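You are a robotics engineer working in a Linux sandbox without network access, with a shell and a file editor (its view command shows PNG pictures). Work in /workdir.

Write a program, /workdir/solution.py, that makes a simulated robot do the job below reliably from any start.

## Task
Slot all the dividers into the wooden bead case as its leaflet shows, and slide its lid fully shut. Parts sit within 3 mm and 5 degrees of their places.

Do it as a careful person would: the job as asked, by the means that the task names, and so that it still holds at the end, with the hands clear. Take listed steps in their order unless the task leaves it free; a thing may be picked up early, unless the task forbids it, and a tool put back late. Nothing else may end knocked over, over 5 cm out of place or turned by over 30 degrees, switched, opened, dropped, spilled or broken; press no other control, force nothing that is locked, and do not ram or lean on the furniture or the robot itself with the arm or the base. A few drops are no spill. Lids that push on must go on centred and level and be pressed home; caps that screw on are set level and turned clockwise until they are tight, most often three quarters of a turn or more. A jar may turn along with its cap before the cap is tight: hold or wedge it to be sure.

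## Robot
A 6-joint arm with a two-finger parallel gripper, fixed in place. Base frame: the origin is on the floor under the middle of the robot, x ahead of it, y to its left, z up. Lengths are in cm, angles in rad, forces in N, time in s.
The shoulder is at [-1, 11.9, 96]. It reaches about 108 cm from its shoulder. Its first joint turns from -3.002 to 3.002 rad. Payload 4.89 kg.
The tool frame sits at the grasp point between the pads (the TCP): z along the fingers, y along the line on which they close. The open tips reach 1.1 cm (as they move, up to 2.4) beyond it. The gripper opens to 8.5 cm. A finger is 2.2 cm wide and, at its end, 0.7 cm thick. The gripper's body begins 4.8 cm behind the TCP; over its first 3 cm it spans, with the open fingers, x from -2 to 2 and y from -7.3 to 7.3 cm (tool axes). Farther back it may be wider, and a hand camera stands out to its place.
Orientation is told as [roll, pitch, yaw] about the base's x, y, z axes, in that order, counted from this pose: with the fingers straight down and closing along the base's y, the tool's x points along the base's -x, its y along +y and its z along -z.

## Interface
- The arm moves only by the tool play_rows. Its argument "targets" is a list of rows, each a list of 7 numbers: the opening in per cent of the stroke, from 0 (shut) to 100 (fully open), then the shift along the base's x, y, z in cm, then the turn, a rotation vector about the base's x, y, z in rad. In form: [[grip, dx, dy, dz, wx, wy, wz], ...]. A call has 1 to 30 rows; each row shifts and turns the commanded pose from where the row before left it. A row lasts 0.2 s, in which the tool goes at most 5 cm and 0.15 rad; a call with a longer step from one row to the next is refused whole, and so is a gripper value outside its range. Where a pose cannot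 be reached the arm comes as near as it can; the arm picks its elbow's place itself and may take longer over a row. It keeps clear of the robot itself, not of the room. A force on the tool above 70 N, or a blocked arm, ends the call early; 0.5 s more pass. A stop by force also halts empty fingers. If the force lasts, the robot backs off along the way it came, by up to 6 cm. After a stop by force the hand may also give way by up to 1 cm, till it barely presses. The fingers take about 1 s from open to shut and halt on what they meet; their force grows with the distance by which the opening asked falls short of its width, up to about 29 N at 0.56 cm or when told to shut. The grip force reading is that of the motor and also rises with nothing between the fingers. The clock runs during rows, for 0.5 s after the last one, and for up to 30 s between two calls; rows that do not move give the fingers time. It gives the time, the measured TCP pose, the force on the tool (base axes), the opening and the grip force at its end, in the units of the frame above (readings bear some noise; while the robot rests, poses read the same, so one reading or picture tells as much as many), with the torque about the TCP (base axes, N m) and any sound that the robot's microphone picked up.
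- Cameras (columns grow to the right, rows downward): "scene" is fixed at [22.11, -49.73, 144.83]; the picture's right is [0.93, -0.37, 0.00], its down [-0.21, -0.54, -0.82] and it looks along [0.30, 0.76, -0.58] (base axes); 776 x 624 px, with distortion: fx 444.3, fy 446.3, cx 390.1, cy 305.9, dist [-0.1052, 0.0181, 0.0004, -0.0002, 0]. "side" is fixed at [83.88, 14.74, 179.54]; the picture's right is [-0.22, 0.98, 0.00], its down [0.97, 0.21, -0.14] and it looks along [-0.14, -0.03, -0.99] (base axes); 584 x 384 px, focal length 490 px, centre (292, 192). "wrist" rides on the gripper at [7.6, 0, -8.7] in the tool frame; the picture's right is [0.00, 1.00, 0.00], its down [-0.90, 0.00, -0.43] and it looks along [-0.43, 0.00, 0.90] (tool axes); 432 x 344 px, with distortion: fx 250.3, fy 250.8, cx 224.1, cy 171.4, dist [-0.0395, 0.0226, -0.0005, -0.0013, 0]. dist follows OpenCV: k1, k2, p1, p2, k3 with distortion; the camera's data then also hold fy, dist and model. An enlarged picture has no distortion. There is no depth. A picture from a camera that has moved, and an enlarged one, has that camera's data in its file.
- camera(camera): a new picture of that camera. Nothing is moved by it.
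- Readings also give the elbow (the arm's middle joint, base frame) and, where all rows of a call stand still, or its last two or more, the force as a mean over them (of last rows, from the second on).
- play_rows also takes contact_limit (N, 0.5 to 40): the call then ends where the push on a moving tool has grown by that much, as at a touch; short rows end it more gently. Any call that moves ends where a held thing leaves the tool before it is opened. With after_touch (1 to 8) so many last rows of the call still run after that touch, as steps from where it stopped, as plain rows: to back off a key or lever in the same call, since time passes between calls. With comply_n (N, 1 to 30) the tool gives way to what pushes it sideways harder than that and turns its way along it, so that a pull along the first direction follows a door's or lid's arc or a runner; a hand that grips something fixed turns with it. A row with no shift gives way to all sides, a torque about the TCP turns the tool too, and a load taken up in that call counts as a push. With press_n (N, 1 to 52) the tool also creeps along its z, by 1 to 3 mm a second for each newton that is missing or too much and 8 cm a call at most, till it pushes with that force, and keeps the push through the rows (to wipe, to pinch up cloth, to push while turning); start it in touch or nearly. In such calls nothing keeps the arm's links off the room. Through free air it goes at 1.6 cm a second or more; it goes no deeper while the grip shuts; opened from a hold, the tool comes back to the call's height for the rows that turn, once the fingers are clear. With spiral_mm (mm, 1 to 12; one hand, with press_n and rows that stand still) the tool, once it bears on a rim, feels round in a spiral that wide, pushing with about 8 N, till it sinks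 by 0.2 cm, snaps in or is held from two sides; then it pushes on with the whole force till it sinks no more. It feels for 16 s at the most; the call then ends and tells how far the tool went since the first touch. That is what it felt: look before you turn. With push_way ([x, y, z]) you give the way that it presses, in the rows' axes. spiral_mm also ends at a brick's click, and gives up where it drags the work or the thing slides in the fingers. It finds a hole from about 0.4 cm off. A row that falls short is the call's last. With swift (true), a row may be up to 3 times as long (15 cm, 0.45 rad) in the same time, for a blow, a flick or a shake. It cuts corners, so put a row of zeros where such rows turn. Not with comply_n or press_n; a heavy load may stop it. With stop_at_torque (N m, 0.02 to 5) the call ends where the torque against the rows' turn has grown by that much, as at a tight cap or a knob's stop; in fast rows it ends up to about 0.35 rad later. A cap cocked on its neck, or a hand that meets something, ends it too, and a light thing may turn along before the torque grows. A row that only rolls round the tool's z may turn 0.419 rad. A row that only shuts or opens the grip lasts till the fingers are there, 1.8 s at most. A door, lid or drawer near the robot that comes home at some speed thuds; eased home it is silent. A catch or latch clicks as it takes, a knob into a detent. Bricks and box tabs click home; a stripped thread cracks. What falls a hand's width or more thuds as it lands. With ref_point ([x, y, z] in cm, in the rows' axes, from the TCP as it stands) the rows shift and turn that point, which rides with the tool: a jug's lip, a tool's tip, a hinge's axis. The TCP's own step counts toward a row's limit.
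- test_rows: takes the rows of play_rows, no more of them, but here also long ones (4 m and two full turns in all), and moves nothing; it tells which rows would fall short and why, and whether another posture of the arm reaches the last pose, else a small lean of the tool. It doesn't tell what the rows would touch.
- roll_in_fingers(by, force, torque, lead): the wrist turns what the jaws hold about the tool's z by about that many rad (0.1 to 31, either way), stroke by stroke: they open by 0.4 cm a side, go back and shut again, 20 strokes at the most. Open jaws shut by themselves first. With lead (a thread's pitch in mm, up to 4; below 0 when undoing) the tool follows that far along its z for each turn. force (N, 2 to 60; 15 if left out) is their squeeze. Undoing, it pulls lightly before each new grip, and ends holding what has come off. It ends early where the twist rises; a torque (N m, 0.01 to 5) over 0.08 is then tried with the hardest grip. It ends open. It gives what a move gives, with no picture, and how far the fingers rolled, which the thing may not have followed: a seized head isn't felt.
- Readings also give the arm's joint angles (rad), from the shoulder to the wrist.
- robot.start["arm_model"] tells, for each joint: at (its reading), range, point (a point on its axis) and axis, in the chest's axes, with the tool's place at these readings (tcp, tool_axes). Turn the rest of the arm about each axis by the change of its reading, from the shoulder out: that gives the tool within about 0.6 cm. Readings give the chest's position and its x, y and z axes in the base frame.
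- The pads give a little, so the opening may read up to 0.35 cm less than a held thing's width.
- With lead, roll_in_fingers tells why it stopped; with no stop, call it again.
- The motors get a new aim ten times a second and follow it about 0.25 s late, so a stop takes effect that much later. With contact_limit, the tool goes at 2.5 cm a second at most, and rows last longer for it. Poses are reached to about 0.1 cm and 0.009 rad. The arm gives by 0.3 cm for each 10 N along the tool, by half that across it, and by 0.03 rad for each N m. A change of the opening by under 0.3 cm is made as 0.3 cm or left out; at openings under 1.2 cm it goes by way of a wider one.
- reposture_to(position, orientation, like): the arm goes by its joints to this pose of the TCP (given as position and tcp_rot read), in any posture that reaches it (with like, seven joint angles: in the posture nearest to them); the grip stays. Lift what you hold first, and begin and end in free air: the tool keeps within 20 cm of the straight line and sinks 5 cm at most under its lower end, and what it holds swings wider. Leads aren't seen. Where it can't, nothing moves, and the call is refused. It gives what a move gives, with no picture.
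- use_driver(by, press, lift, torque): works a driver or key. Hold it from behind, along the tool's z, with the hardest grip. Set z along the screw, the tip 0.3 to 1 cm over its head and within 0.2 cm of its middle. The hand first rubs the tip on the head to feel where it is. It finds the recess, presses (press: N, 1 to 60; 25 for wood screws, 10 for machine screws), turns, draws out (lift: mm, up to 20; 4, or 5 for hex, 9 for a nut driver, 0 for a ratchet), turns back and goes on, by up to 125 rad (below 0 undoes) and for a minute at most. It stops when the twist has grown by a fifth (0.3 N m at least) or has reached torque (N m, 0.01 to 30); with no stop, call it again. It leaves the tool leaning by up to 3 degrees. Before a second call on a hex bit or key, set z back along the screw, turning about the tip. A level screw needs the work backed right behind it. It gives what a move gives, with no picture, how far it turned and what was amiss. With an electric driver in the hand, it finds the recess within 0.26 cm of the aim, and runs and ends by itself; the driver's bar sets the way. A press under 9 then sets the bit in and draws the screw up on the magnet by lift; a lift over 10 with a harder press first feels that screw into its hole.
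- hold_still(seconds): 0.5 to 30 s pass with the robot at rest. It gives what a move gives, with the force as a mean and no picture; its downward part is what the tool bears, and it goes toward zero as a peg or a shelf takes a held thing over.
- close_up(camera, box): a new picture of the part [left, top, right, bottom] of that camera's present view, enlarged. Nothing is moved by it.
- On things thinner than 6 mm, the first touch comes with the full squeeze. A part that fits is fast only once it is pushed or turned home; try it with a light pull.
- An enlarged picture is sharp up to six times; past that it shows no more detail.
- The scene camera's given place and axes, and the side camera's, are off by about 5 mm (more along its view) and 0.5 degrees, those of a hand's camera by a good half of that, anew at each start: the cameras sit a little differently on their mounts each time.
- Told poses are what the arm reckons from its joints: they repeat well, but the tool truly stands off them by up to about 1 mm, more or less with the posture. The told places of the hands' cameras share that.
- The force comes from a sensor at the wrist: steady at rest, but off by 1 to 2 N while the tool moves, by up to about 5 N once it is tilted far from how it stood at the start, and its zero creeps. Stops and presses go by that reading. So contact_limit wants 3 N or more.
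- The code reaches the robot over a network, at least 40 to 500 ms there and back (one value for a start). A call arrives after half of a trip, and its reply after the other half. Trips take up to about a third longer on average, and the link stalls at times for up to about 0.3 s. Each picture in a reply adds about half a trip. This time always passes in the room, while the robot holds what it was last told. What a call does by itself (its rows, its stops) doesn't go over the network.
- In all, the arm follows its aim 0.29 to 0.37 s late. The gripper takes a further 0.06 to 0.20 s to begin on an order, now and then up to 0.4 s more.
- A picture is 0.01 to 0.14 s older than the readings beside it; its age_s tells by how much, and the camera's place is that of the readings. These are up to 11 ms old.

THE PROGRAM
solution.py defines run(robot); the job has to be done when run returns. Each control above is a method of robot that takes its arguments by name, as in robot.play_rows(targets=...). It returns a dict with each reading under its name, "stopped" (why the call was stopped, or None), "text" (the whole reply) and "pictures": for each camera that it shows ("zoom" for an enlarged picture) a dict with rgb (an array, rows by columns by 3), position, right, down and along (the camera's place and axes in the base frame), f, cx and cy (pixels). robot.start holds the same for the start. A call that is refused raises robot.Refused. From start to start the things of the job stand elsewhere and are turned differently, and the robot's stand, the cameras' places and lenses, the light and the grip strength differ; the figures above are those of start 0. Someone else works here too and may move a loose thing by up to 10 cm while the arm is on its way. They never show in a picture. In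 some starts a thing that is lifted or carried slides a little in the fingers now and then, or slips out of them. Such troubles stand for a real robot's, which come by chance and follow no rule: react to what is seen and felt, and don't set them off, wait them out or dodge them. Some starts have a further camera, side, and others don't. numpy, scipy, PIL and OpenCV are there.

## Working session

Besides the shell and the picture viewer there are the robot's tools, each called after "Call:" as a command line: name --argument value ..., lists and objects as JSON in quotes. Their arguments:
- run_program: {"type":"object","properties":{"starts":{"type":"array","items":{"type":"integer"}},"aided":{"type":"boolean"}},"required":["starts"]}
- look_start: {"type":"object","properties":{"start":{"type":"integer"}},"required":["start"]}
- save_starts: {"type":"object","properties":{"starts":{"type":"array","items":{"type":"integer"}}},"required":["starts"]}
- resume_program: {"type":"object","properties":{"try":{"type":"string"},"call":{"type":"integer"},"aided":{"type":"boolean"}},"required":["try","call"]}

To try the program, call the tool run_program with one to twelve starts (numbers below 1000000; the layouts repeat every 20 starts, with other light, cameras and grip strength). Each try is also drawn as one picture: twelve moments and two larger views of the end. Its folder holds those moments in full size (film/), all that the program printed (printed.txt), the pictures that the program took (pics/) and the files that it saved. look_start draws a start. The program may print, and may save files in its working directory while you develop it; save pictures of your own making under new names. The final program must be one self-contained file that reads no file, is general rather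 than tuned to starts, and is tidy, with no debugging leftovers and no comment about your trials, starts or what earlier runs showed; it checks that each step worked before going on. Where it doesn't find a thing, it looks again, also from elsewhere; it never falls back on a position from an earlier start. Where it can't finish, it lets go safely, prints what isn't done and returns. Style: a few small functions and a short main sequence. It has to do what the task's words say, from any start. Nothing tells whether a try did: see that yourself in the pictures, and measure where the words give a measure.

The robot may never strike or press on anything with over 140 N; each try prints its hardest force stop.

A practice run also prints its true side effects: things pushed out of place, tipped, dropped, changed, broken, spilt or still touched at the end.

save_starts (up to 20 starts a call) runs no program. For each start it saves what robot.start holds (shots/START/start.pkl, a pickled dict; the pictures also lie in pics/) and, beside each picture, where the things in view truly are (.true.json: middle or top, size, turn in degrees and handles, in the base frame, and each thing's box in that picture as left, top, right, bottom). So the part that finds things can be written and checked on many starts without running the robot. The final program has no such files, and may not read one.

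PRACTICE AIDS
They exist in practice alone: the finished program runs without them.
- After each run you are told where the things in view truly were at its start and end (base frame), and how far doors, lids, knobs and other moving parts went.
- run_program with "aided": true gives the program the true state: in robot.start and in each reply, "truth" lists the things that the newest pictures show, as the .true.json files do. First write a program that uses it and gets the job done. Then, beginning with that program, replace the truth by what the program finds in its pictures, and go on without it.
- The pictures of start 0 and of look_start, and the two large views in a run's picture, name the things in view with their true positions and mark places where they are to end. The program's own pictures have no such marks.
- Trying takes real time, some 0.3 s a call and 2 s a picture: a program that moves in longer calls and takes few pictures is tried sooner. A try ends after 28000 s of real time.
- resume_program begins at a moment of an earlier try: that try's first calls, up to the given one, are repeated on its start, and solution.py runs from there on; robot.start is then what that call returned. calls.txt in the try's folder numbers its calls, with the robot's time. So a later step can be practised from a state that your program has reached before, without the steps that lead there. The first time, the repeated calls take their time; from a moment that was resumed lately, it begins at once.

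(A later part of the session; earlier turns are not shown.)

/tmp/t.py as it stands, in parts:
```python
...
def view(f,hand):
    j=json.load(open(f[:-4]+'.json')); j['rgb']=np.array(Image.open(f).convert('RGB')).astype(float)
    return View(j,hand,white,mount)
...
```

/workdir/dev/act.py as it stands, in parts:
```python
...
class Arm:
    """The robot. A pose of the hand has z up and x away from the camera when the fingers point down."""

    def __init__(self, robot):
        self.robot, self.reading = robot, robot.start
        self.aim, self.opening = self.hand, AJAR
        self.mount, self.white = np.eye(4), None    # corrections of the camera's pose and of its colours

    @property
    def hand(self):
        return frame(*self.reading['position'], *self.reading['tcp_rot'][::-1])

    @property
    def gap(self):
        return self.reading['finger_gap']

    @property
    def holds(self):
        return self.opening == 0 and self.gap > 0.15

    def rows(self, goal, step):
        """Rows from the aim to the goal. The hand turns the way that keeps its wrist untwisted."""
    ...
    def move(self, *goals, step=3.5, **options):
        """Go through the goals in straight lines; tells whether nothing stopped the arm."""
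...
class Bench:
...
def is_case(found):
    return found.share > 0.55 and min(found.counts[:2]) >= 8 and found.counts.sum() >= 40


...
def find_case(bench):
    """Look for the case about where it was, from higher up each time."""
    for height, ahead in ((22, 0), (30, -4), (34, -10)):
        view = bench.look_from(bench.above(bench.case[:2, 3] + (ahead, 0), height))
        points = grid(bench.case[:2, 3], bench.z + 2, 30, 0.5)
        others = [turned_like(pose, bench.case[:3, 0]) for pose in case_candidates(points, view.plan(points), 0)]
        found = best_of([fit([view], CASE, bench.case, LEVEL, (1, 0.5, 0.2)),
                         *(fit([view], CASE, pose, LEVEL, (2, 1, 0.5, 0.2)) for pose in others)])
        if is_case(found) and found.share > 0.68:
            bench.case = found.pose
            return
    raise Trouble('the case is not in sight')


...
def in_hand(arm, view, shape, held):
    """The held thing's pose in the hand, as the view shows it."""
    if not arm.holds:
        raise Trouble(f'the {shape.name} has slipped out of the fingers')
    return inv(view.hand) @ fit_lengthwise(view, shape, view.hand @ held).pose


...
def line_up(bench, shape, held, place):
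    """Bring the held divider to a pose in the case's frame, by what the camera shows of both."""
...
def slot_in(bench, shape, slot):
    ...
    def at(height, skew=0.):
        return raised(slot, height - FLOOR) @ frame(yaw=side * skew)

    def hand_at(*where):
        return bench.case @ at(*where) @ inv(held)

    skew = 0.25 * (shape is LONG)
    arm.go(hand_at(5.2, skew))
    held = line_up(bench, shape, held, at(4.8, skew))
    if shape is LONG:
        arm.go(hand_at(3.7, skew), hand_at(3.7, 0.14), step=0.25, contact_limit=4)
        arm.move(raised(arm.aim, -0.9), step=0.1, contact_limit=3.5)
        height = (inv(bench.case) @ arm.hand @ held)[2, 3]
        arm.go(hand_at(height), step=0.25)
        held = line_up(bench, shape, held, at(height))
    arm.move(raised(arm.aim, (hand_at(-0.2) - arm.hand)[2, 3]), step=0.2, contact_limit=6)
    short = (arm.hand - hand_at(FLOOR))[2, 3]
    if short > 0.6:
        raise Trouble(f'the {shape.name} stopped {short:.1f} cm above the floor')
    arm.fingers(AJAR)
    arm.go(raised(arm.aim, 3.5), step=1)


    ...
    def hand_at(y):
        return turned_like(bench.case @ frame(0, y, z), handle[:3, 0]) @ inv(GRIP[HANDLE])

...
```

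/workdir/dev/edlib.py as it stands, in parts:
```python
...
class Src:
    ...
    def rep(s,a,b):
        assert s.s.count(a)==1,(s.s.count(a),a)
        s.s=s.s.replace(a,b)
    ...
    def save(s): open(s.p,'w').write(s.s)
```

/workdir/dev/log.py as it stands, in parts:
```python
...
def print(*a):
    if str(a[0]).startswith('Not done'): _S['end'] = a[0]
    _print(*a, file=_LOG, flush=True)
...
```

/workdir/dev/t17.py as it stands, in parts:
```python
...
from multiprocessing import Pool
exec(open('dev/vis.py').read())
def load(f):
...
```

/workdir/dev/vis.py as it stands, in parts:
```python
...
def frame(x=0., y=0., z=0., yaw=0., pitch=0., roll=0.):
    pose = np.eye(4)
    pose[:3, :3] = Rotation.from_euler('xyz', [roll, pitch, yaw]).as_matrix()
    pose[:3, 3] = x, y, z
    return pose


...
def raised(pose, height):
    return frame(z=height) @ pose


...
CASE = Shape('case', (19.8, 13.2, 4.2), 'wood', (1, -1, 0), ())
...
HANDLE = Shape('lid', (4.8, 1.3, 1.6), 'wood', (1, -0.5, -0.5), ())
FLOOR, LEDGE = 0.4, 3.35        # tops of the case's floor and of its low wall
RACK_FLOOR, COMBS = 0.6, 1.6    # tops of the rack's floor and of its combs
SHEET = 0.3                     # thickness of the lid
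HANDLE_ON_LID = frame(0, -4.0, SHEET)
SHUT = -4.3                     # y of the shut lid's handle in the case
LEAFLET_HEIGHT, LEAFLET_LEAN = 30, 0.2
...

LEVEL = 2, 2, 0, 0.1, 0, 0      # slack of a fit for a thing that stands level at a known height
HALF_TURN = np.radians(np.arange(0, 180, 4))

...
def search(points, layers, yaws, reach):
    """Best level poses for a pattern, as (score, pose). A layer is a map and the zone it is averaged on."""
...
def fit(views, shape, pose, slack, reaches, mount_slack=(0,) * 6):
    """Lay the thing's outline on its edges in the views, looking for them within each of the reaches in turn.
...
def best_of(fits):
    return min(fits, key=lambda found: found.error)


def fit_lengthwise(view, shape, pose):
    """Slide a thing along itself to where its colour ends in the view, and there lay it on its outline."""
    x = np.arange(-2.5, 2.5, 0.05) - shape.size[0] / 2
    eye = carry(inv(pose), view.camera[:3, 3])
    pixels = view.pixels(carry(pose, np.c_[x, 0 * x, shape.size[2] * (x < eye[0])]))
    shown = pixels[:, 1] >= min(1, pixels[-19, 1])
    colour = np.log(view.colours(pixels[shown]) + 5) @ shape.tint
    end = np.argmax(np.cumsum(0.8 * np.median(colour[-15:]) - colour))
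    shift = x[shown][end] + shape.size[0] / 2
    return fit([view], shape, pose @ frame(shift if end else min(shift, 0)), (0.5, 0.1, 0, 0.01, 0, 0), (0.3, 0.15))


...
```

```bash
cd /workdir && sed -n 305,592p dev/act.py
```

```text
        arm.move(frame(*way) @ arm.aim, step=0.4, contact_limit=8)
        arm.go(frame(*-0.5 * way / norm(way)) @ arm.aim)


def free_spot(bench, shape, near, least_radius=0):
    """A place for a divider on the freest part of the table about near."""
    points, plan = bench.chart(0)
    free = (plan['table'] > 0.5) & ~within(points, bench.case, 10, 7) & (points[..., 0] < bench.back - 2)
    reach = norm(points[..., :2] - FIRST_JOINT, axis=-1)
    allowed = (reach >= least_radius) & (reach < REACH - 4) & (points[..., 0] < bench.back - 7)
    layers = [(3 * (free - plan['haze'].clip(0)), block(shape.size[0] / 2 + 1.5, 3.5)),
              (free - 0.02 * norm(points - near[:3, 3], axis=-1), block(12, 7)),
              (9 * allowed, block(0.1, 0.1))]
    return bench.facing(search(points, layers, HALF_TURN[::3], 14)[0][1])


def set_down(bench, place):
    """Lower what the fingers hold onto the table there, and let go.
    A divider is leaned over, away from the tall things, so that it comes to lie flat."""
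    arm = bench.arm
    lean = 0.6 * (arm.gap < 0.6)
    roll = np.copysign(lean, place[:3, 1] @ (2, -1, 0))
    bench.travel(bench.above(place[:2, 3], 9, yaw_of(place)) @ frame(roll=roll))
    arm.move(raised(arm.aim, -8), step=0.3, contact_limit=3)
    arm.go(raised(arm.aim, lean))
    arm.fingers((arm.gap + 1.2) / STROKE * 100)
    arm.go(arm.aim @ frame(z=4), step=1)


def let_go(bench):
    if bench.arm.holds and bench.case is not None:
        set_down(bench, free_spot(bench, LONG, bench.case))


# Dividers in the rack

def find_rack(bench, shape):
    bench.survey()
    points, plan = bench.chart(2)
    colour = plan[shape.material] * ~within(points, bench.case, 12, 9) * ~bench.wall
    bench.front_divider = raised(search(points, [(colour, block(7, 7)), (colour, block(3, 3))], [0], 7)[0][1], -2)


def upright_dividers(bench, view, shape):
    """Rough poses of the dividers of this kind that the view shows in the rack, the nearest first."""
    half = shape.size[0] / 2
    points = grid(view.hand[:2, 3], bench.z + RACK_FLOOR + shape.size[2], 25, 0.15)
    colour = view.plan(points)['faint ' + shape.material] * ~within(points, bench.case, 10.4, 7.1)
    layers = [(colour, block(half, 0.16)), (-0.5 * colour, block(half + 1, 1.5, (half + 0.2, 1.1)))]
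    poses = []
    for score, pose in search(points, layers, np.radians(np.arange(0, 180, 2)), half + 2):
        is_parallel = all(abs(pose[:3, 0] @ other[:3, 0]) > 0.98 for other in poses)
        if score > 0.35 and is_parallel and not any(within(pose[:3, 3], other, half, 2) for other in poses):
            poses.append(raised(pose, -shape.size[2]))
    return sorted(poses, key=radius)


def sight_rack(bench, shape):
    """Look at the rack from straight over the nearest divider of this kind. The farthest of all marks its end."""
    for _ in range(4):
        if bench.front_divider is None:
            find_rack(bench, shape)
        view = bench.look_from(raised(bench.front_divider @ frame(2), 25))
        poses = upright_dividers(bench, view, shape)
        if not poses:
            bench.front_divider = None
            continue
        offset = inv(bench.front_divider) @ poses[0]
        bench.front_divider = bench.facing(poses[0])
        if abs(offset[0, 3]) < 1.5 and abs(offset[1, 3]) < 7 and abs(offset[1, 0]) < 0.2:
            other = SHORT if shape is LONG else LONG
            bench.standing = {shape: poses, other: upright_dividers(bench, view, other)}
            last = max(poses + bench.standing[other], key=radius)
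            bench.rack = min((last @ frame(y=y, z=-RACK_FLOOR) for y in (-9, 9)), key=radius)
            return
    bench.standing[shape], bench.loose = [], True
    raise Trouble(f'no {shape.name} is in the rack')


def note_hidden(bench, views, shape):
    """Add the standing dividers that others hid from the view over the rack."""
    for view in views:
        for pose in upright_dividers(bench, view, shape):
            is_known = any(within(pose[:3, 3], other, 6, 1.8) for other in bench.standing[shape])
            if within(pose[:3, 3], bench.rack, 3, 17) and not is_known:
                bench.standing[shape].append(pose)


def draw_rack(bench, shape):
    """Slide the rack nearer by the held divider, if the last of its kind is out of reach or behind the leaflet."""
    arm, last = bench.arm, bench.facing(bench.standing[shape][-1])
    across = arm.aim[:3, 1] * -np.sign(arm.aim[:3, 1] @ outward(last))
    for_reach = (REACH - radius(last)) * radius(last) / (across @ outward(last))
    length = min(max(for_reach, bench.intrusion(last @ inv(GRIP[shape])) + 0.6), 10 - norm(bench.drawn))
    if length > 0.3:
        drag = frame(*length * across)
        bench.rack, bench.drawn = drag @ bench.rack, bench.drawn + length * across
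        bench.standing = {kind: [drag @ pose for pose in poses] for kind, poses in bench.standing.items()}
        arm.go(drag @ arm.aim, step=0.5, contact_limit=8)


def sight_empty_rack(bench):
    view = bench.look_from(raised(bench.facing(bench.rack), 28))
    points = grid(bench.rack[:2, 3], bench.z + 1, 28, 0.25)
    plan = view.plan(points)
    body = (plan['seen'] - plan['table'] - plan['white']) * ~within(points, bench.case, 11, 8)
    layers = [(body, block(5.6, 10.8)), (-body, block(7.6, 12.8, (5.6, 10.8)))]
    bench.rack = raised(search(points, layers, HALF_TURN, 15)[0][1], -1)
    return bench.rack


def return_rack(bench):
    """Slide the empty rack back, if it has been drawn far."""
    for _ in range(3):
        if norm(bench.drawn) < 3:
            return
        before = sight_empty_rack(bench)
        near = before[:3, 1] * np.sign(before[:3, 1] @ bench.drawn)
        shove(bench, bench.facing(frame(*12.7 * near) @ raised(before, 0.25)), -near * (near @ bench.drawn + 1))
        bench.drawn += (sight_empty_rack(bench) - before)[:3, 3]
    if norm(bench.drawn) >= 3:
        print("Not done: the rack isn't back in its place.")


def take_divider(bench, shape):
    """Take the nearest divider of this kind from the rack; gives its pose in the hand."""
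    arm = bench.arm
    sight_rack(bench, shape)
    pose = bench.facing(bench.standing[shape][0])
    arm.opening = AJAR
    bench.travel(raised(pose @ inv(GRIP[shape]), 4.2))
    view = arm.look()
    starts = [pose @ frame(y=1.4 * lean, roll=lean) for lean in (0, -0.13, 0.13)]
    found = best_of(fit([view], shape, start, LEVEL, (1.2, 0.6, 0.3, 0.15)) for start in starts)
    found = fit_lengthwise(view, shape, found.pose)
    if found.share < 0.4 or found.counts[0] < 15:
        raise Trouble(f'the {shape.name} has moved')
    pose = frame(*carry(found.pose, (0, 0, 1.4))[:2], pose[2, 3], yaw_of(found.pose))
    arm.go(raised(pose @ inv(GRIP[shape]), 3))
    held = grasp(arm, shape, pose)
    bench.standing[shape].pop(0)
    bench.loose = True
    if bench.standing[shape]:
        draw_rack(bench, shape)
    arm.go(raised(arm.aim, 2), step=0.5)
    return held


# Dividers that have slipped out of the fingers

def find_loose(bench, shape):
    """Look for a divider that lies about: under the hand, then all over the table.
    Gives the pose of its middle, and views of it."""
    view = bench.look_from(bench.above(bench.arm.aim[:2, 3], 25))
    if not track_case(bench, view):
        bench.survey()
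    known = [pose for kind, pose in bench.dividers() if kind is shape]

    def sighted(views, points):
        colour = np.mean([view.sample(view.evidence(shape, known), points).clip(0) for view in views], axis=0)
        colour *= points[..., 0] < bench.back + 10 * (points[..., 1] > bench.leaflet[:, 1].max(initial=-99))
        layers = [(colour, block(shape.size[0] / 2, width)) for width in (0.3, 1.4)]
        score, pose = search(points, layers, HALF_TURN, 10)[0]
        return bench.facing(pose) if score > 0.4 else None

    rough = sighted([view], grid(view.hand[:2, 3], bench.z + 1.5, 30, 0.3))
    if rough is None:
        bench.survey()
        rough = sighted(bench.views, grid((75, 0), bench.z + 1.5, 55, 0.4))
    if rough is None:
        bench.loose = False
        raise Trouble(f'a {shape.name} is lost')
    views = bench.look_around(rough)
    if shape is LONG and within(rough[:3, 3], bench.rack, 16, 18):
        note_hidden(bench, views, SHORT)
    return bench.facing(locate(views, shape, known, rough, bench.z)), views


def pinches(bench, shape, pose, aim=0):
    """Ways to pinch a loose divider from above that are clear of the things about it.
    The nearer to the aim on its length, the deeper and the freer, the better."""
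    yaw, pitch, roll = angles(pose)
    half, end = shape.size[2] / 2, shape.size[0] / 2 - 0.45
    sin, cos = abs(np.sin(roll)), abs(np.cos(roll))
    opening, top = 2 * (half * sin + 0.15 * cos) + 1, half * cos + 0.15 * sin
    footprint = np.mgrid[-1.2:1.21:0.2, -1:1.01:0.05, -TIP:-TIP:1j].reshape(3, -1).T * (1, opening / 2 + 0.8, 1)
    found = []
    for x, spare in product(np.arange(-end, end + 0.1, 0.5), (0.6, 1.4) if abs(roll) < 0.6 else (0,)):
        hand = frame(*pose[:3, 3], yaw, pitch * (abs(pitch) > 0.06)) @ frame(x, 0, TIP - top + spare)
        tips = carry(hand, footprint)
        room = np.min(np.maximum(tips[:, 2], bench.z) - bench.heights(tips))
        if room > -0.45 and radius(hand) < REACH + 1 and (intrusion := bench.intrusion(hand)) < 2.5:
            cost = abs(x - aim) + spare + 3 * (spare > 0 and room < 0.4) + max(0, intrusion)
            found.append(Pinch(cost, hand, opening / STROKE * 100, 0.3 if spare else 1.3 if room < 0.9 else 0.6))
    return found


def drag_loose(bench, shape, pose):
    """Put the fingertips on a divider that can't be pinched, and draw it to where it can."""
    arm, z, level = bench.arm, pose[2, 3], frame(*pose[:3, 3], yaw_of(pose))
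    tip, face = patch(1.2, 0.9), patch(shape.size[0] / 2, shape.size[2] / 2)
    spots = [level @ frame(x, y) for y in (0, -0.4, 0.4, -0.8, 0.8) for x in (0, -1.5, 1.5, -3, 3)]
    spot = min(spots, key=lambda spot: max(bench.heights(carry(spot, tip)).max(), z + 0.2))

    def cost(way):
        blocked = any(bench.heights(carry(spot, tip) + part * way).max() > z + 0.5 for part in (0.5, 1))
        before, after = (np.maximum(bench.heights(carry(level, face) + part * way), z - 0.4).mean() for part in (0, 1))
        best = min((pinch.cost for pinch in pinches(bench, shape, frame(*way) @ pose)), default=12)
        return 20 * blocked + 30 * (after - before) + best + 8 * bench.dice.random()

    way = min((level[:3, :2] @ way for way in ((3.5, 0), (-3.5, 0), (0, 2.5), (0, -2.5))), key=cost)
    arm.opening = 0
    bench.travel(raised(spot, TIP + 4))
    arm.move(bench.above(spot[:2, 3], TIP, yaw_of(spot)), step=0.2, contact_limit=3)
    arm.move(arm.aim, frame(*way) @ arm.aim, step=0.25, press_n=4, contact_limit=12)


def shoves(bench, shape, pose):
    """Ways to push a loose divider along itself by one of its ends, as (start, way), the most direct first."""
    level, half, found = frame(*pose[:3, 3], yaw_of(pose)), shape.size[0] / 2, []
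    for y, end in product((0, -0.3, 0.3, -0.6, 0.6, -0.9, 0.9), bench.dice.permutation((1, -1))):
        height = bench.heights(carry(level @ frame(end * (half - 1), y), patch(4.2, 1.35))).max() + 0.3
        ahead = bench.heights(carry(level @ frame(-end * (half + 2)), patch(2, 0.3))).max()
        start = bench.facing(frame(*carry(level, (end * (half + 1.8), y, 0))[:2], height, yaw_of(pose) + np.pi / 2))
        is_free = radius(start) < REACH and bench.intrusion(raised(start, TIP)) < 1 and ahead < pose[2, 3]
        if is_free and height < carry(pose, (end * half, 0, 0))[2] + 0.8 * np.cos(angles(pose)[2]):
            found.append((start, -end * 5.5 * level[:3, 0]))
    return found


def nudge(bench, shape, pose):
    """Move a divider that can't be pinched. One that stands or leans is mostly pushed by its end."""
    ways = shoves(bench, shape, pose)
    if ways and bench.dice.random() < 0.7:
        shove(bench, *ways[0])
    else:
        drag_loose(bench, shape, pose)


def pinch_loose(bench, shape, pose):
    """Pinch a loose divider by its faces or by its edges, and lift it; gives the pose of its middle in the hand.
    After a miss, another place along it is tried."""
    arm = bench.arm
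    ways = pinches(bench, shape, pose, shape.size[0] * (bench.dice.random() - 0.5) * (bench.misses > 0))
    needs_nudge = not ways or bench.misses % 3 == 2
    bench.misses += bool(ways)
    if needs_nudge:
        nudge(bench, shape, pose)
        raise Trouble(f'the {shape.name} lies out of grasp')
    pinch = min(ways, key=lambda pinch: pinch.cost)
    arm.opening = pinch.opening
    bench.travel(raised(pinch.hand, max(2, bench.z + TIP + 4.7 - pinch.hand[2, 3])))
    arm.move(raised(pinch.hand, -pinch.sink), step=0.2, contact_limit=3)
    gap = arm.fingers(0) if arm.hand[2, 3] < pinch.hand[2, 3] + 0.7 else 0
    if not (0.15 < gap < 0.45 or 1.5 < gap < 2.95):
        arm.fingers(pinch.opening)
        raise Trouble(f'the fingers missed the {shape.name}')
    held = inv(arm.hand) @ pose
    arm.go(raised(arm.aim, 2), step=0.5)
    bench.misses = 0
    return held


def stand_up(bench, shape, side):
    """Turn a divider that is held by its edges into one held by its faces: with the fingers pointing slightly
    upward and loosened, it tips over onto the lower pad. The edge on that side of the hand becomes its top."""
    arm = bench.arm
    place = free_spot(bench, shape, arm.aim, 66)
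    place = bench.above(place[:2, 3], 26, azimuth(place) - side * np.pi / 2)
    arm.go(bench.above(arm.aim[:2, 3], 22, yaw_of(arm.aim)), place, place @ frame(roll=side * 1.75))
    arm.fingers(38)
    arm.fingers(0)
    arm.go(place)


def pick_up(bench, shape):
    """Pick up a loose divider; gives its pose in the hand.
    If it can't be held upright, it is laid where that is easier."""
    arm = bench.arm
    pose, views = find_loose(bench, shape)
    held = pinch_loose(bench, shape, pose)
    if arm.gap > 2.7 and abs(held[0, 3]) < 0.6 and abs(held[1, 2]) > 0.97:
        upper, lower = (notch_contrast(views, shape, pose, heights) for heights in ((0.5, 1), (-0.5, -1)))
        notched_side = np.copysign(1, held[1, 2] * (upper - lower))
        stand_up(bench, shape, notched_side if shape is LONG else -notched_side)
        held = frame(held[0, 3], 0, -0.5)
    if arm.holds and arm.gap < 0.45 and abs(held[0, 3]) < 1.6:
        return frame(held[0, 3], 0, held[2, 3] - shape.size[2] / 2)
```

```bash
cd /workdir && cat dev/log.py && cat dev/edlib.py && cat dev/sum.sh && cat dev/inj.py dev/inj_x.py && ls runs | tail -30
```

```text
# ---- development instrumentation ----
import functools, traceback, pickle
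_LOG = open('log.txt', 'w'); _print = print; _NOTES = []; _S = dict(drop=0, n=0, stray=0); _INJECT = {}
_rng = np.random.default_rng()
def print(*a):
    if str(a[0]).startswith('Not done'): _S['end'] = a[0]
    _print(*a, file=_LOG, flush=True)
class _Spy:
    def __init__(s, r): s.r = r; s.start = r.start; s.Refused = r.Refused; s.n = 0; s.last = r.start; s.truth = []; _S['spy'] = s
    def __getattr__(s, name):
        def call(**kw):
            s.n += 1
            skip = _S.pop('skip', 0)
            if name == 'play_rows' and _S['drop'] and not skip:
                j = min(_S['drop'], len(kw['targets'])); _S['drop'] = 0
                rows = [list(r) for r in kw['targets'][:j]]
                for r in rows[-3:]: r[0] = _S.get('open', 12)
                s.r.play_rows(targets=rows); s.n += 1
                r = dict(s.r.play_rows(targets=[[0, 0, 0, 0, 0, 0, 0]])); r['stopped'] = f'INJECTED in row {j}: the held thing left the tool'
            else: r = getattr(s.r, name)(**kw)
            if 'position' in r:
                s.last = r
                extra = [l for l in r['text'].split('\n') if not l.startswith(('t:', 'position', 'tcp_rot', 'ft_', 'wrist_t', 'finger_', 'grasp_', 'joint', 'elbow', 'chest', 'mean force', 'stopped in row'))]
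                print(f"  {s.n} t{r['t']} n{len(kw.get('targets', []))}", r['position'], r['tcp_rot'], 'F', r['ft_force'], 'gap', r['finger_gap'], (r['stopped'] or '')[:50], *extra)
            else:
                msg = ''; s.truth = r.get('truth', [])
                for t in s.truth:
                    k = t['name']
                    if k in ('long divider', 'short divider', 'sliding lid'):
                        h = frame(*s.last['position'], *s.last['tcp_rot'][::-1]); loc = carry(inv(h), t['centre'])
                        if np.linalg.norm(loc) < 7 and s.last['finger_gap'] < 1.5 and (abs(loc[1]) < 0.7 or 'lid' in k): msg += f" HELD {k} {loc.round(2).tolist()} yaw {t['yaw']} tilt {t['tilt']}"
                    if k == 'wooden bead case': msg += f" CASE {t['centre'][:2]} {t['yaw']} {t['tilt']}"
                    if k not in ('long divider', 'short divider', 'sliding lid', 'wooden bead case'):
                        now = np.r_[t['centre'], t['yaw'] / 5, t.get('tilt', 0) / 5]; old = _S.setdefault('T' + k, (now, s.n))
                        if np.abs(now - old[0]).max() > 0.12: print('MOVED', k, (now - old[0]).round(2).tolist(), 'since', old[1])
                        _S['T' + k] = (now, s.n)
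                print(f'  {s.n} {name}', msg)
            return r
        return call
def _p(T): return f'{T[:3,3].round(2).tolist()} {np.degrees(angles(T)).round(1).tolist()}'
_fit = fit
def fit(views, shape, pose, slack, *a, **k):
    f = _fit(views, shape, pose, slack, *a, **k)
    d = inv(pose) @ f.pose
    print(f'    fit {shape.name} {_p(f.pose)} d {_p(d)} share {f.share:.2f} n {f.counts.astype(int).tolist()} err {f.error:.3f}' + (f' mount {_p(f.mount)}' if len(views) > 2 else ''))
    return f
_search = search
def search(*a, **k):
    r = _search(*a, **k); print('    search', [(round(float(s), 2), p[:2, 3].round(1).tolist(), round(np.degrees(yaw_of(p)))) for s, p in r[:3]]); return r
_locate = locate
def locate(views, shape, known, rough, table):
    r = _locate(views, shape, known, rough, table); _S['stray'] += 1
    ts = [t for t in _S['spy'].truth if shape.name in t['name']]
    t = min(ts, key=lambda t: np.linalg.norm(np.array(t['centre']) - r[:3, 3]), default=None)
    print('LOCATE', _S['stray'], shape.name, _p(r), 'TRUE', t and (t['centre'], t['yaw'], t['tilt']))
    pickle.dump(dict(views=[vars(v) for v in views], shape=shape.name, known=known, rough=rough, table=table, pose=r, truth=_S['spy'].truth, case=_S['bench'].case, dividers=[(s.name, p) for s, p in _S['bench'].dividers()]), open(f"stray{_S['stray']:02d}.pkl", 'wb'))
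    return r
_nc = notch_contrast
def notch_contrast(views, shape, pose, heights):
    r = _nc(views, shape, pose, heights); print('NOTCH', shape.name, heights, round(r, 2)); return r
def _trace(name):
    f = globals()[name]
    def g(*a, **k):
        if isinstance(a[0], Bench): _S['bench'] = a[0]
        print('>', name, *[x.name for x in a if hasattr(x, 'tint')])
        try: r = f(*a, **k)
        except Trouble as e:
            if not hasattr(e, 'told'): e.told = 1; print('! TROUBLE in', name, e); _NOTES.append(str(e)[:60])
            raise
        if isinstance(r, np.ndarray) and r.shape == (4, 4): print('<', name, _p(r))
        if name == 'find_handle': print('HANDLE', _p(inv(a[0].case) @ r))
        if isinstance(r, float): print('<', name, round(r, 2))
        if name in _INJECT and _rng.random() < _INJECT[name]:
            _S['drop'] = int(_rng.integers(4, 17)); _S['open'] = 26 if name == 'take_handle' else 12
            if name == 'take_handle': _INJECT[name] *= 0.7; _S['skip'] = 1
        return r
    globals()[name] = g
for _n in ('true_up sight_rack fill_slot press_home find_handle calibrate find_case find_rack take_divider slot_in shut_lid take_handle enter_lid push_lid make_room stand_up set_down drag_case sight_handle drag_loose shove pick_up find_loose return_rack sight_empty_rack').split():
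    if _n in globals(): _trace(_n)
_run = run
def run(robot):
    try: _run(_Spy(robot))
    except Trouble as e: _print('ENDED', e); print('ENDED', e)
    except Exception: print(traceback.format_exc()); _print(traceback.format_exc()[-300:])
    else: _print(_S.get('end', 'FINISHED')); print(_S.get('end', 'FINISHED'))
    _print(len(_NOTES), 'troubles')
_ih = in_hand
def in_hand(arm, view, shape, held):
    r = _ih(arm, view, shape, held)
    if shape is HANDLE: print('INHAND', (r - held)[:3, 3].round(3).tolist())
    return r
import re
class Src:
    def __init__(s,p): s.p=p; s.s=open(p).read()
    def rep(s,a,b):
        assert s.s.count(a)==1,(s.s.count(a),a)
        s.s=s.s.replace(a,b)
    def fn(s,name,new):
        i=s.s.index('\ndef '+name+'(')+1
        m=re.search(r'\n\n\n(?=\S)',s.s[i:])
        j=i+m.start() if m else len(s.s.rstrip('\n'))
        s.s=s.s[:i]+new.strip('\n')+s.s[j:] if new.strip() else s.s[:i]+s.s[j+3:]
    def save(s): open(s.p,'w').write(s.s)
#!/bin/bash
for d in "$@"; do echo "== $d"; grep -E "^(LOCATE|NOTCH|! TROUBLE|> (stand_up|set_down|drag_loose|shove|take_divider|take_handle|drag_case)|HANDLE|ENDED|FINISHED|Trace|Not)" $d/log.txt | grep -v 'held as it should' | sed -E 's/ ?(long|short) divider//g; s/! TROUBLE in/!/; s/NOTCH \(0.5, 1\)/U/; s/NOTCH \(-0.5, -1\)/L/; s/NOTCH \[[0-9.]*\]/top/; s/; the comm.*//; s/the held thing left the tool/LEFT/' | awk '/^LOCATE|take_divider|take_handle/{printf "\n"} {printf "%s | ", $0}' | cut -c1-${W:-260}; echo; done
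_INJECT['take_divider'] = 0.5
def _run(robot):
    arm = Arm(robot); arm.opening = 0
    print(robot.start['ft_force'], robot.start['wrist_torque'])
    def show():
        r = arm.reading; print('   z', r['position'][2], 'F', r['ft_force'], 'T', r['wrist_torque'], 'Ty', round(float(np.array(r['wrist_torque']) @ arm.hand[:3, 1]), 3))
    for dz in [0, -0.15, -0.15, -0.15, -0.15, -0.15, 0.25, 0.25, 0.25, 0.5, 1.5]:
        arm.move(raised(arm.aim, dz), step=0.2); show()
        r = arm.robot.camera(camera='wrist')
        print([(t['name'][:6], t['centre'], t['yaw'], t['tilt']) for t in robot.truth if 'long' in t['name'] or 'wooden' in t['name']])
027_start218
027_start219
028_start220
028_start231
028_start235
028_start239
029_start220
029_start231
029_start235
029_start239
030_start235
031_start240
031_start244
031_start246
031_start249
031_start253
031_start257
032_start235
033_start235
034_start260
034_start261
034_start262
034_start263
034_start264
034_start265
034_start266
034_start267
034_start268
034_start269
035_start263
```

```bash
cd /workdir && grep -n "TROUBLE" runs/034_start263/log.txt | head -8; awk 'NR>=1' runs/034_start263/log.txt | grep -n "stopped .* cm above" | head -2; n=$(grep -n "stopped .* cm above" runs/034_start263/log.txt | head -1 | cut -d: -f1); sed -n "$((n-28)),$((n+25))p" runs/034_start263/log.txt | cut -c1-220; cat runs/035_start263/log.txt | grep -v camera | cut -c1-260 | head -40
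```

```text
150:! TROUBLE in slot_in the long divider stopped 1.8 cm above the floor
174:! TROUBLE in true_up the fingers missed the long divider
177:! TROUBLE in slot_in the long divider isn't held as it should be
206:! TROUBLE in pick_up the fingers missed the long divider
233:! TROUBLE in pick_up the fingers missed the long divider
261:! TROUBLE in pick_up the long divider lies out of grasp
288:! TROUBLE in pick_up the fingers missed the long divider
315:! TROUBLE in pick_up the fingers missed the long divider
150:! TROUBLE in slot_in the long divider stopped 1.8 cm above the floor
    fit case [73.73, -1.98, 73.94] [93.2, 0.0, 0.0] d [0.0, 0.07, 0.0] [0.4, 0.0, 0.0] share 1.00 n [66, 50, 0] err 0.028
> true_up long divider
  79 t167.4 n6 [71.04, 1.4, 83.67] [0.004, -0.002, 0.846] F [0.6, 0.1, 0.6] gap 0.29 
  80 t170.0 n12 [71.09, 1.36, 81.08] [0.003, -0.002, 0.849] F [-0.1, 0.1, 2.1] gap 0.29 stopped in row 10: the force on the tool changed b
  81 camera 
    fit long divider [72.13, 2.54, 78.14] [48.8, -0.0, 0.2] d [-0.04, -0.01, 0.0] [0.2, 0.0, 0.0] share 1.00 n [24, 6, 22] err 0.119
  82 t171.4 n2 [71.05, 1.39, 82.08] [0.003, -0.002, 0.849] F [0.7, 0.3, 0.2] gap 0.29 
< true_up [1.57, -0.01, -2.94] [0.2, 0.1, 0.0]
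  83 camera 
    fit long divider [72.1, 2.58, 79.14] [49.0, -0.0, 0.2] d [-0.04, -0.01, 0.0] [0.1, 0.0, 0.0] share 0.94 n [21, 6, 22] err 0.179
NOTCH long divider [2.6999999999999997] 0.27
  84 t173.5 n5 [75.28, -3.4, 82.05] [0.002, 0.0, 1.372] F [0.9, 0.5, 0.0] gap 0.29 
  85 camera 
    fit long divider [75.58, -1.95, 79.11] [78.7, 0.1, 0.1] d [-0.14, -0.01, 0.0] [-0.1, 0.0, 0.0] share 0.85 n [24, 6, 14] err 0.190
    fit case [73.74, -1.96, 73.94] [93.3, 0.0, 0.0] d [0.01, -0.01, 0.0] [0.0, 0.0, 0.0] share 0.99 n [71, 44, 0] err 0.061
  86 t174.8 n1 [75.34, -3.31, 81.72] [0.0, 0.0, 1.37] F [0.3, 0.2, 0.5] gap 0.29 
  87 t175.8 n1 [75.34, -3.31, 81.71] [0.0, 0.0, 1.379] F [0.5, 0.1, 0.4] gap 0.29 
  88 t178.6 n10 [75.44, -3.21, 80.54] [0.002, 0.0, 1.486] F [0.5, 0.3, 0.0] gap 0.29 
  89 t180.9 n10 [75.45, -3.23, 80.1] [0.002, -0.002, 1.486] F [0.2, -0.5, 0.6] gap 0.29 stopped in row 8: the force on the tool changed by
  90 t182.8 n6 [75.72, -3.39, 80.09] [0.002, -0.003, 1.623] F [0.3, 1.2, 0.5] gap 0.29 
  91 camera 
    fit long divider [75.71, -1.99, 77.15] [92.5, -0.1, 0.1] d [-0.18, -0.05, 0.0] [-0.5, 0.0, 0.0] share 0.83 n [22, 6, 15] err 0.346
    fit case [73.75, -2.03, 73.94] [93.2, 0.0, 0.0] d [-0.06, -0.01, 0.0] [-0.0, 0.0, 0.0] share 0.99 n [59, 48, 0] err 0.047
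  92 t184.1 n1 [75.72, -3.39, 80.1] [0.002, -0.003, 1.63] F [0.3, 0.5, 0.4] gap 0.29 
  93 t185.1 n1 [75.62, -3.35, 80.1] [0.002, -0.003, 1.64] F [-0.1, 0.0, 0.3] gap 0.29 
  94 t186.1 n1 [75.62, -3.35, 80.09] [0.002, -0.003, 1.639] F [0.1, 0.1, 0.4] gap 0.29 
  95 t187.1 n1 [75.69, -3.29, 80.08] [0.002, -0.003, 1.64] F [0.4, -0.9, 0.2] gap 0.29 
  96 t189.3 n17 [75.68, -3.31, 79.06] [0.002, -0.007, 1.639] F [0.8, 0.3, -0.5] gap 0.29 stopped in row 8: the force on the tool changed by
! TROUBLE in slot_in the long divider stopped 1.8 cm above the floor
  97 t191.3 n6 [75.66, -3.33, 84.48] [0.0, 0.007, 1.639] F [0.3, 0.4, -2.0] gap 0.29 
> slot_in long divider
  98 t192.6 n2 [75.77, -3.38, 84.41] [-0.001, 0.009, 1.628] F [0.3, 0.2, -1.7] gap 0.29 
  99 camera 
    fit case [73.76, -2.36, 73.94] [92.3, 0.0, 0.0] d [-0.33, 0.01, 0.0] [-0.9, 0.0, 0.0] share 0.42 n [0, 49, 0] err 0.605
> find_case
  100 t197.8 n21 [73.81, -2.01, 96.06] [-0.005, 0.011, 0.005] F [-0.1, 0.3, 0.5] gap 0.29 
  101 camera 
    search [(2.39, [69.7, -0.0], 32), (0.54, [89.2, 12.5], 88), (0.53, [71.7, -32.0], 4)]
    fit case [74.43, -2.08, 73.94] [94.1, 0.0, 0.0] d [-0.09, -0.68, 0.0] [0.8, 0.0, 0.0] share 0.02 n [0, 2, 2] err 0.983
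    fit case [68.32, -0.37, 73.94] [32.9, 0.0, 0.0] d [-1.39, 0.47, 0.0] [0.9, 0.0, 0.0] share 0.92 n [77, 57, 0] err 0.212
    fit case [90.62, 12.25, 73.94] [90.2, 0.0, 0.0] d [-0.17, -1.38, 0.0] [2.2, 0.0, 0.0] share 0.43 n [41, 8, 3] err 0.587
    fit case [72.41, -35.99, 73.94] [20.1, 0.0, 0.0] d [0.38, -4.0, 0.0] [16.1, 0.0, 0.0] share 0.96 n [18, 10, 16] err 0.086
    fit case [93.92, 16.27, 73.94] [-179.9, 0.0, 0.0] d [-1.17, -0.8, 0.0] [0.1, 0.0, 0.0] share 0.43 n [8, 50, 1] err 0.602
  102 t204.0 n20 [71.75, -38.24, 84.48] [-0.004, 0.007, 0.347] F [0.4, 1.1, 0.1] gap 0.29 
> true_up long divider
  103 t206.3 n7 [74.74, -32.34, 83.98] [-0.002, 0.004, -0.436] F [-2.4, 0.1, 4.4] gap 0.32 
  104 t207.7 n12 [74.79, -32.35, 83.96] [-0.002, 0.004, -0.434] F [0.1, 1.2, 1.8] gap 0.32 stopped in row 3: the force on the tool changed by
  105 camera 
    fit long divider [76.15, -33.0, 78.14] [-24.2, 0.0, -0.1] d [-0.05, -0.01, 0.0] [0.5, 0.0, 0.0] share 0.83 n [28, 6, 11] err 0.396
  106 t209.5 n1 [74.79, -32.38, 83.85] [-0.002, 0.003, -0.443] F [0.1, 1.4, 0.3] gap 1.31 
  107 t211.2 n6 [74.82, -32.37, 82.65] [0.0, 0.004, -0.433] F [0.3, 0.7, 0.9] gap 1.31 stopped in row 5: the force on the tool changed by
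  108 t212.2 n1 [74.83, -32.37, 82.65] [-0.002, 0.004, -0.433] F [0.3, 0.7, 0.7] gap 1.31 
! TROUBLE in true_up the fingers missed the long divider
  109 t213.3 n2 [74.9, -32.4, 84.39] [-0.002, 0.004, -0.433] F [0.1, 0.8, -0.2] gap 1.31 
[0.4, -0.9, 0.2] [0.0, 0.04, -0.01]
  1 t188.0 n1 [75.68, -3.27, 80.1] [0.002, -0.003, 1.639] F [0.3, -1.0, 0.2] gap 0.29 
   z 80.1 F [0.3, -1.0, 0.2] T [0.0, 0.04, -0.01] Ty -0.003
[('wooden', [73.8, -2.0, 76.1], 93.0, 0), ('long d', [71.9, -2.0, 75.8], 93.0, 0), ('long d', [75.6, -1.8, 78.6], 94.0, 0)]
  3 t189.3 n1 [75.7, -3.3, 80.02] [0.002, -0.009, 1.641] F [0.5, -0.5, 1.4] gap 0.29 
   z 80.02 F [0.5, -0.5, 1.4] T [0.14, 0.08, 0.0] Ty -0.145
[('wooden', [73.8, -1.9, 76.1], 93.0, 0), ('long d', [71.9, -2.0, 75.8], 93.0, 0), ('long d', [75.6, -1.8, 78.5], 94.0, 0)]
  5 t190.5 n1 [75.7, -3.3, 79.87] [0.002, -0.009, 1.639] F [0.6, -1.0, 2.1] gap 0.29 
   z 79.87 F [0.6, -1.0, 2.1] T [0.16, 0.08, -0.01] Ty -0.165
[('wooden', [73.8, -1.9, 76.1], 93.0, 0), ('long d', [71.9, -2.0, 75.8], 93.0, 0), ('long d', [75.6, -1.8, 78.4], 94.0, 1)]
  7 t191.8 n1 [75.69, -3.28, 79.7] [0.002, -0.009, 1.639] F [1.3, -0.3, 2.0] gap 0.29 
   z 79.7 F [1.3, -0.3, 2.0] T [0.06, 0.16, -0.02] Ty -0.071
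[('wooden', [73.8, -1.9, 76.1], 93.0, 0), ('long d', [71.9, -2.0, 75.8], 93.0, 0), ('long d', [75.6, -1.8, 78.3], 94.0, 2)]
  9 t193.0 n1 [75.69, -3.29, 79.54] [0.002, -0.009, 1.639] F [0.5, -0.2, 2.0] gap 0.29 
   z 79.54 F [0.5, -0.2, 2.0] T [0.06, 0.04, -0.02] Ty -0.063
[('wooden', [73.8, -1.9, 76.1], 93.0, 0), ('long d', [71.9, -2.0, 75.8], 93.0, 0), ('long d', [75.6, -1.8, 78.2], 94.0, 3)]
  11 t194.3 n1 [75.68, -3.3, 79.41] [0.002, -0.009, 1.639] F [0.3, -0.7, 2.2] gap 0.29 
   z 79.41 F [0.3, -0.7, 2.2] T [0.13, 0.03, -0.01] Ty -0.132
[('wooden', [73.8, -1.9, 76.1], 93.0, 0), ('long d', [71.9, -2.0, 75.8], 93.0, 0), ('long d', [75.6, -1.9, 78.0], 94.0, 4)]
  13 t195.8 n2 [75.69, -3.29, 79.51] [0.002, -0.002, 1.64] F [0.1, 0.0, 0.8] gap 0.29 
   z 79.51 F [0.1, 0.0, 0.8] T [-0.02, 0.01, 0.01] Ty 0.019
[('wooden', [73.8, -1.9, 76.1], 93.0, 0), ('long d', [71.9, -2.0, 75.8], 93.0, 0), ('long d', [75.6, -1.9, 78.1], 94.0, 3)]
  15 t197.2 n2 [75.7, -3.29, 79.87] [0.002, -0.003, 1.639] F [0.2, 0.3, 0.0] gap 0.29 
   z 79.87 F [0.2, 0.3, 0.0] T [-0.05, 0.03, -0.01] Ty 0.048
[('wooden', [73.8, -1.9, 76.1], 93.0, 0), ('long d', [71.9, -2.0, 75.8], 93.0, 0), ('long d', [75.6, -1.9, 78.5], 94.0, 3)]
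  17 t198.7 n2 [75.68, -3.31, 80.08] [0.002, -0.003, 1.639] F [0.2, 1.0, -0.3] gap 0.29 
   z 80.08 F [0.2, 1.0, -0.3] T [-0.16, 0.03, -0.02] Ty 0.158
[('wooden', [73.8, -1.9, 76.1], 93.0, 0), ('long d', [71.9, -2.0, 75.8], 93.0, 0), ('long d', [75.6, -1.8, 78.7], 94.0, 3)]
  19 t200.3 n3 [75.67, -3.29, 80.58] [0.002, -0.003, 1.639] F [0.6, 0.5, -0.1] gap 0.29 
   z 80.58 F [0.6, 0.5, -0.1] T [-0.09, 0.09, -0.01] Ty 0.084
[('wooden', [73.8, -1.9, 76.1], 93.0, 0), ('long d', [71.9, -2.0, 75.8], 93.0, 0), ('long d', [75.6, -1.8, 79.2], 94.0, 3)]
  21 t203.0 n8 [75.73, -3.3, 82.12] [0.002, -0.003, 1.639] F [0.3, 0.1, 0.0] gap 0.29 
   z 82.12 F [0.3, 0.1, 0.0] T [-0.03, 0.04, 0.0] Ty 0.027
[('wooden', [73.8, -1.9, 76.1], 93.0, 0), ('long d', [71.9, -2.0, 75.8], 93.0, 0), ('long d', [75.7, -1.9, 80.7], 94.0, 3)]
FINISHED
```

```bash
cd /workdir && python3 - <<'E'
import sys; sys.path.insert(0,'dev')
from edlib import Src
v=Src('dev/vis.py')
v.rep("def fit_lengthwise(view, shape, pose):","def fit_lengthwise(view, shape, pose, slack):")
v.rep("    return fit([view], shape, pose @ frame(shift if end else min(shift, 0)), (0.5, 0.1, 0, 0.01, 0, 0), (0.3, 0.15))",
      "    return fit([view], shape, pose @ frame(shift if end else min(shift, 0)), slack, (0.3, 0.15))")
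v.rep("HALF_TURN =","PINCHED = 0.5, 0.03, 0, 0.0015, 0, 0    # and for one between the pads\nHALF_TURN =")
v.rep("LEVEL = 2, 2, 0, 0.1, 0, 0      # slack","LEVEL = 2, 2, 0, 0.1, 0, 0              # slack")
v.rep("FLOOR, LEDGE = 0.4, 3.35        # tops of the case's floor and of its low wall","FLOOR, RIBS, LEDGE = 0.4, 3.2, 3.35     # tops of the case's floor, of the ribs between its slots and of its low wall")
v.rep("RACK_FLOOR, COMBS = 0.6, 1.6    # tops","RACK_FLOOR, COMBS = 0.6, 1.6            # tops")
v.rep("SHEET = 0.3                     # thickness","SHEET = 0.3                             # thickness")
v.rep("SHUT = -4.3                     # y","SHUT = -4.3                             # y")
v.save()
a=Src('dev/act.py')
a.rep("fit_lengthwise(view, shape, view.hand @ held).pose","fit_lengthwise(view, shape, view.hand @ held, PINCHED).pose")
a.rep("found = fit_lengthwise(view, shape, found.pose)","found = fit_lengthwise(view, shape, found.pose, (0.5, 0.1, 0, 0.01, 0, 0))")
a.rep("""        found = best_of([fit([view], CASE, bench.case, LEVEL, (1, 0.5, 0.2)),
                         *(fit([view], CASE, pose, LEVEL, (2, 1, 0.5, 0.2)) for pose in others)])
        if is_case(found) and found.share > 0.68:
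            bench.case = found.pose
            return
""","""        fits = [fit([view], CASE, bench.case, LEVEL, (1, 0.5, 0.2)),
                *(fit([view], CASE, pose, LEVEL, (2, 1, 0.5, 0.2)) for pose in others)]
        fits = [found for found in fits if is_case(found) and found.share > 0.68 and found.counts.sum() >= 75]
        if fits:
            bench.case = best_of(fits).pose
            return
""")
a.rep("""    arm.move(raised(arm.aim, (hand_at(-0.2) - arm.hand)[2, 3]), step=0.2, contact_limit=6)
""","""    arm.move(raised(arm.aim, (hand_at(RIBS - 0.35) - arm.hand)[2, 3]), step=0.2, contact_limit=6)
    print('CATCH', shape.name, (arm.load - free).round(2).tolist())
    arm.move(raised(arm.aim, (hand_at(-0.2) - arm.hand)[2, 3]), step=0.2, contact_limit=6)
""")
a.rep("""    held = line_up(bench, shape, held, at(4.8, skew))
""","""    held = line_up(bench, shape, held, at(4.8, skew))
    free = arm.load
""")
a.rep("""    @property
    def holds(self):""","""    @property
    def load(self):
        return np.r_[self.reading['ft_force'] @ self.hand[:3, :3], self.reading['wrist_torque'] @ self.hand[:3, :3]]

    @property
    def holds(self):""")
a.save()
E
grep -h "fit case" runs/02[67]*/log.txt runs/034*/log.txt | wc -l
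python3 - <<'E'
import glob,re
# counts in find_case fits that were accepted
res=[]
for f in glob.glob('/workdir/runs/0[23][467]*/log.txt')+glob.glob('/workdir/runs/031*/log.txt'):
    L=open(f).read().split('\n')
    for i,l in enumerate(L):
        if l.startswith('> find_case'):
            best=[]
            for m in L[i+1:i+12]:
                if m.startswith(('>','!')): break
                g=re.search(r'fit case.*share ([\d.]+) n \[(\d+), (\d+), (\d+)\]',m)
                if g and float(g[1])>0.68: best.append((int(g[2])+int(g[3])+int(g[4]),float(g[1])))
            if best: res.append((max(best),f))
res.sort(); print(len(res)); print(res[:12])
E
```

```text
945
191
[((117, 0.86), '/workdir/runs/026_start208/log.txt'), ((119, 0.87), '/workdir/runs/024_start146/log.txt'), ((120, 0.86), '/workdir/runs/024_start146/log.txt'), ((120, 0.87), '/workdir/runs/024_start146/log.txt'), ((122, 0.87), '/workdir/runs/024_start146/log.txt'), ((130, 0.96), '/workdir/runs/027_start214/log.txt'), ((131, 0.89), '/workdir/runs/026_start202/log.txt'), ((131, 0.9), '/workdir/runs/026_start202/log.txt'), ((132, 0.89), '/workdir/runs/026_start202/log.txt'), ((132, 0.9), '/workdir/runs/026_start202/log.txt'), ((132, 1.0), '/workdir/runs/027_start219/log.txt'), ((134, 0.92), '/workdir/runs/034_start263/log.txt')]
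```

```bash
cd /workdir && ls runs/034_start266; head -5 runs/034_start266/calls.txt; grep -c . runs/034_start266/calls.txt; grep -i "left\|stop" runs/034_start26[0-2]/calls.txt | head -8 | cut -c1-200; for s in 266 269; do grep -n -B12 "views of the case disagree" runs/034_start$s/log.txt | cut -c1-230; done; grep -n -B22 "no short divider" runs/034_start268/log.txt | cut -c1-200
```

```text
calls.txt
film
film.png
log.txt
pics
printed.txt
solution.py
stray01.pkl
stray02.pkl
stray03.pkl
stray04.pkl
1 1.8 s play_rows
2 3.1 s play_rows
3 3.2 s camera
4 5.6 s play_rows
5 5.7 s camera
353
14-  11 t24.1 n30 [78.31, -10.48, 78.93] [0.002, 0.003, -0.004] F [-0.2, -0.3, 1.0] gap 0.0 stopped in row 25: the force on the tool changed b
15-  12 t25.3 n2 [78.32, -10.25, 84.15] [-0.005, -0.007, 0.005] F [-0.4, 0.0, 0.8] gap 1.29 
16-  13 t26.4 n2 [76.38, -10.25, 88.15] [-0.005, -0.007, 0.005] F [0.5, -0.4, 0.2] gap 1.29 
17-  14 camera 
18-  15 t29.3 n10 [78.7, -9.34, 93.15] [-0.005, -0.005, 1.204] F [-0.8, 0.3, -0.8] gap 1.29 
19-  16 camera 
20-  17 t32.2 n10 [78.34, -10.24, 101.12] [-0.002, -0.003, 0.005] F [-0.1, -0.3, -0.4] gap 1.29 
21-  18 camera 
22-  19 t35.1 n10 [78.73, -11.19, 93.15] [-0.005, -0.002, -1.194] F [-0.2, 0.5, 0.7] gap 1.29 
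23-  20 camera 
24-    fit case [78.33, -10.28, 76.15] [159.7, 0.0, 0.0] d [0.0, 0.0, 0.0] [0.0, 0.0, 0.0] share 0.00 n [0, 0, 0] err 1.000 mount [0.0, 0.0, 0.0] [0.0, 0.0, 0.0]
25-    fit case [78.33, -10.28, 76.15] [-20.3, 0.0, 0.0] d [0.0, 0.0, 0.0] [0.0, 0.0, 0.0] share 0.00 n [0, 0, 0] err 1.000 mount [0.0, 0.0, 0.0] [0.0, 0.0, 0.0]
26:! TROUBLE in calibrate the views of the case disagree
14-  11 t21.1 n30 [70.36, -6.65, 79.73] [0.004, 0.002, 0.002] F [0.8, -0.3, 0.3] gap 0.0 stopped in row 18: the force on the tool changed b
15-  12 t22.2 n2 [70.39, -6.7, 84.94] [-0.002, -0.007, 0.002] F [0.2, -0.2, 0.2] gap 1.29 
16-  13 t23.4 n2 [68.3, -6.76, 88.93] [-0.002, -0.007, 0.002] F [0.6, -0.3, 0.4] gap 1.29 
17-  14 camera 
18-  15 t26.2 n10 [70.77, -5.85, 93.96] [-0.004, -0.005, 1.199] F [-0.6, -1.4, 0.0] gap 1.29 
19-  16 camera 
20-  17 t29.1 n10 [70.37, -6.71, 101.92] [0.0, -0.002, -0.005] F [0.7, -0.6, -0.8] gap 1.29 
21-  18 camera 
22-  19 t31.9 n10 [70.74, -7.66, 93.95] [-0.005, -0.003, -1.204] F [0.4, -0.2, -0.1] gap 1.29 
23-  20 camera 
24-    fit case [69.84, -7.38, 76.95] [49.4, 0.0, 0.0] d [-0.82, 0.01, 0.0] [-1.1, 0.0, 0.0] share 0.04 n [0, 22, 0] err 0.965 mount [0.03, -0.02, 0.01] [-0.0, 0.0, 0.0]
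25-    fit case [70.05, -7.27, 76.95] [-125.1, 0.0, 0.0] d [0.61, 0.08, 0.0] [4.4, 0.0, 0.0] share 0.02 n [0, 10, 0] err 0.987 mount [0.02, 0.04, -0.04] [0.1, 0.1, -0.1]
26:! TROUBLE in calibrate the views of the case disagree
196-  120 t231.9 n4 [54.46, -3.76, 80.86] [0.002, 0.005, 1.375] F [0.4, 0.2, -0.2] gap 1.28 
197-> press_home short divider
198-  121 t233.5 n1 [54.44, -3.45, 80.88] [0.002, 0.005, 1.375] F [0.5, 0.5, -0.2] gap 0.0 
199-  122 t234.3 n1 [54.44, -3.45, 80.88] [0.002, 0.005, 1.375] F [0.2, 0.5, -0.1] gap 0.0 
200-  123 t236.8 n9 [54.47, -3.46, 79.62] [0.002, 0.005, 1.375] F [-0.1, 0.0, 1.0] gap 0.0 stopped in row 9: the force on the tool changed by
201-  124 t237.7 n1 [54.46, -3.43, 80.57] [0.002, 0.005, 1.375] F [0.4, 0.5, 0.1] gap 0.0 
202-< press_home -0.02
203-> fill_slot short divider
204-> take_divider short divider
205-> sight_rack short divider
206-  125 t241.8 n17 [55.57, 19.8, 99.7] [-0.005, -0.005, 1.367] F [-0.5, 0.4, 0.2] gap 1.28 
207-  126 camera 
208-    search [(0.92, [72.1, 16.0], 76), (0.88, [63.7, 18.0], 78), (0.87, [66.7, 17.6], 78)]
209-  127 t246.8 n1 [58.86, 20.84, 99.69] [-0.003, -0.003, 1.367] F [0.5, 0.2, 0.8] gap 1.28 
210-  128 camera 
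211-    search [(0.93, [72.2, 16.0], 76), (0.89, [66.7, 17.5], 78), (0.83, [63.7, 17.7], 78)]
212-  129 t251.9 n1 [58.52, 19.37, 99.61] [-0.003, -0.005, 1.367] F [0.3, 0.2, 0.1] gap 1.28 
213-  130 camera 
214-    search [(0.93, [72.3, 16.2], 76), (0.89, [66.6, 17.4], 78), (0.82, [63.8, 18.0], 78)]
215-  131 t256.8 n1 [58.91, 21.3, 99.64] [-0.003, -0.003, 1.367] F [0.2, 0.2, 0.4] gap 1.28 
216-  132 camera 
217-    search [(0.94, [72.3, 16.2], 76), (0.9, [66.6, 17.1], 78), (0.84, [63.7, 17.8], 78)]
218:! TROUBLE in sight_rack no short divider is in the rack
```

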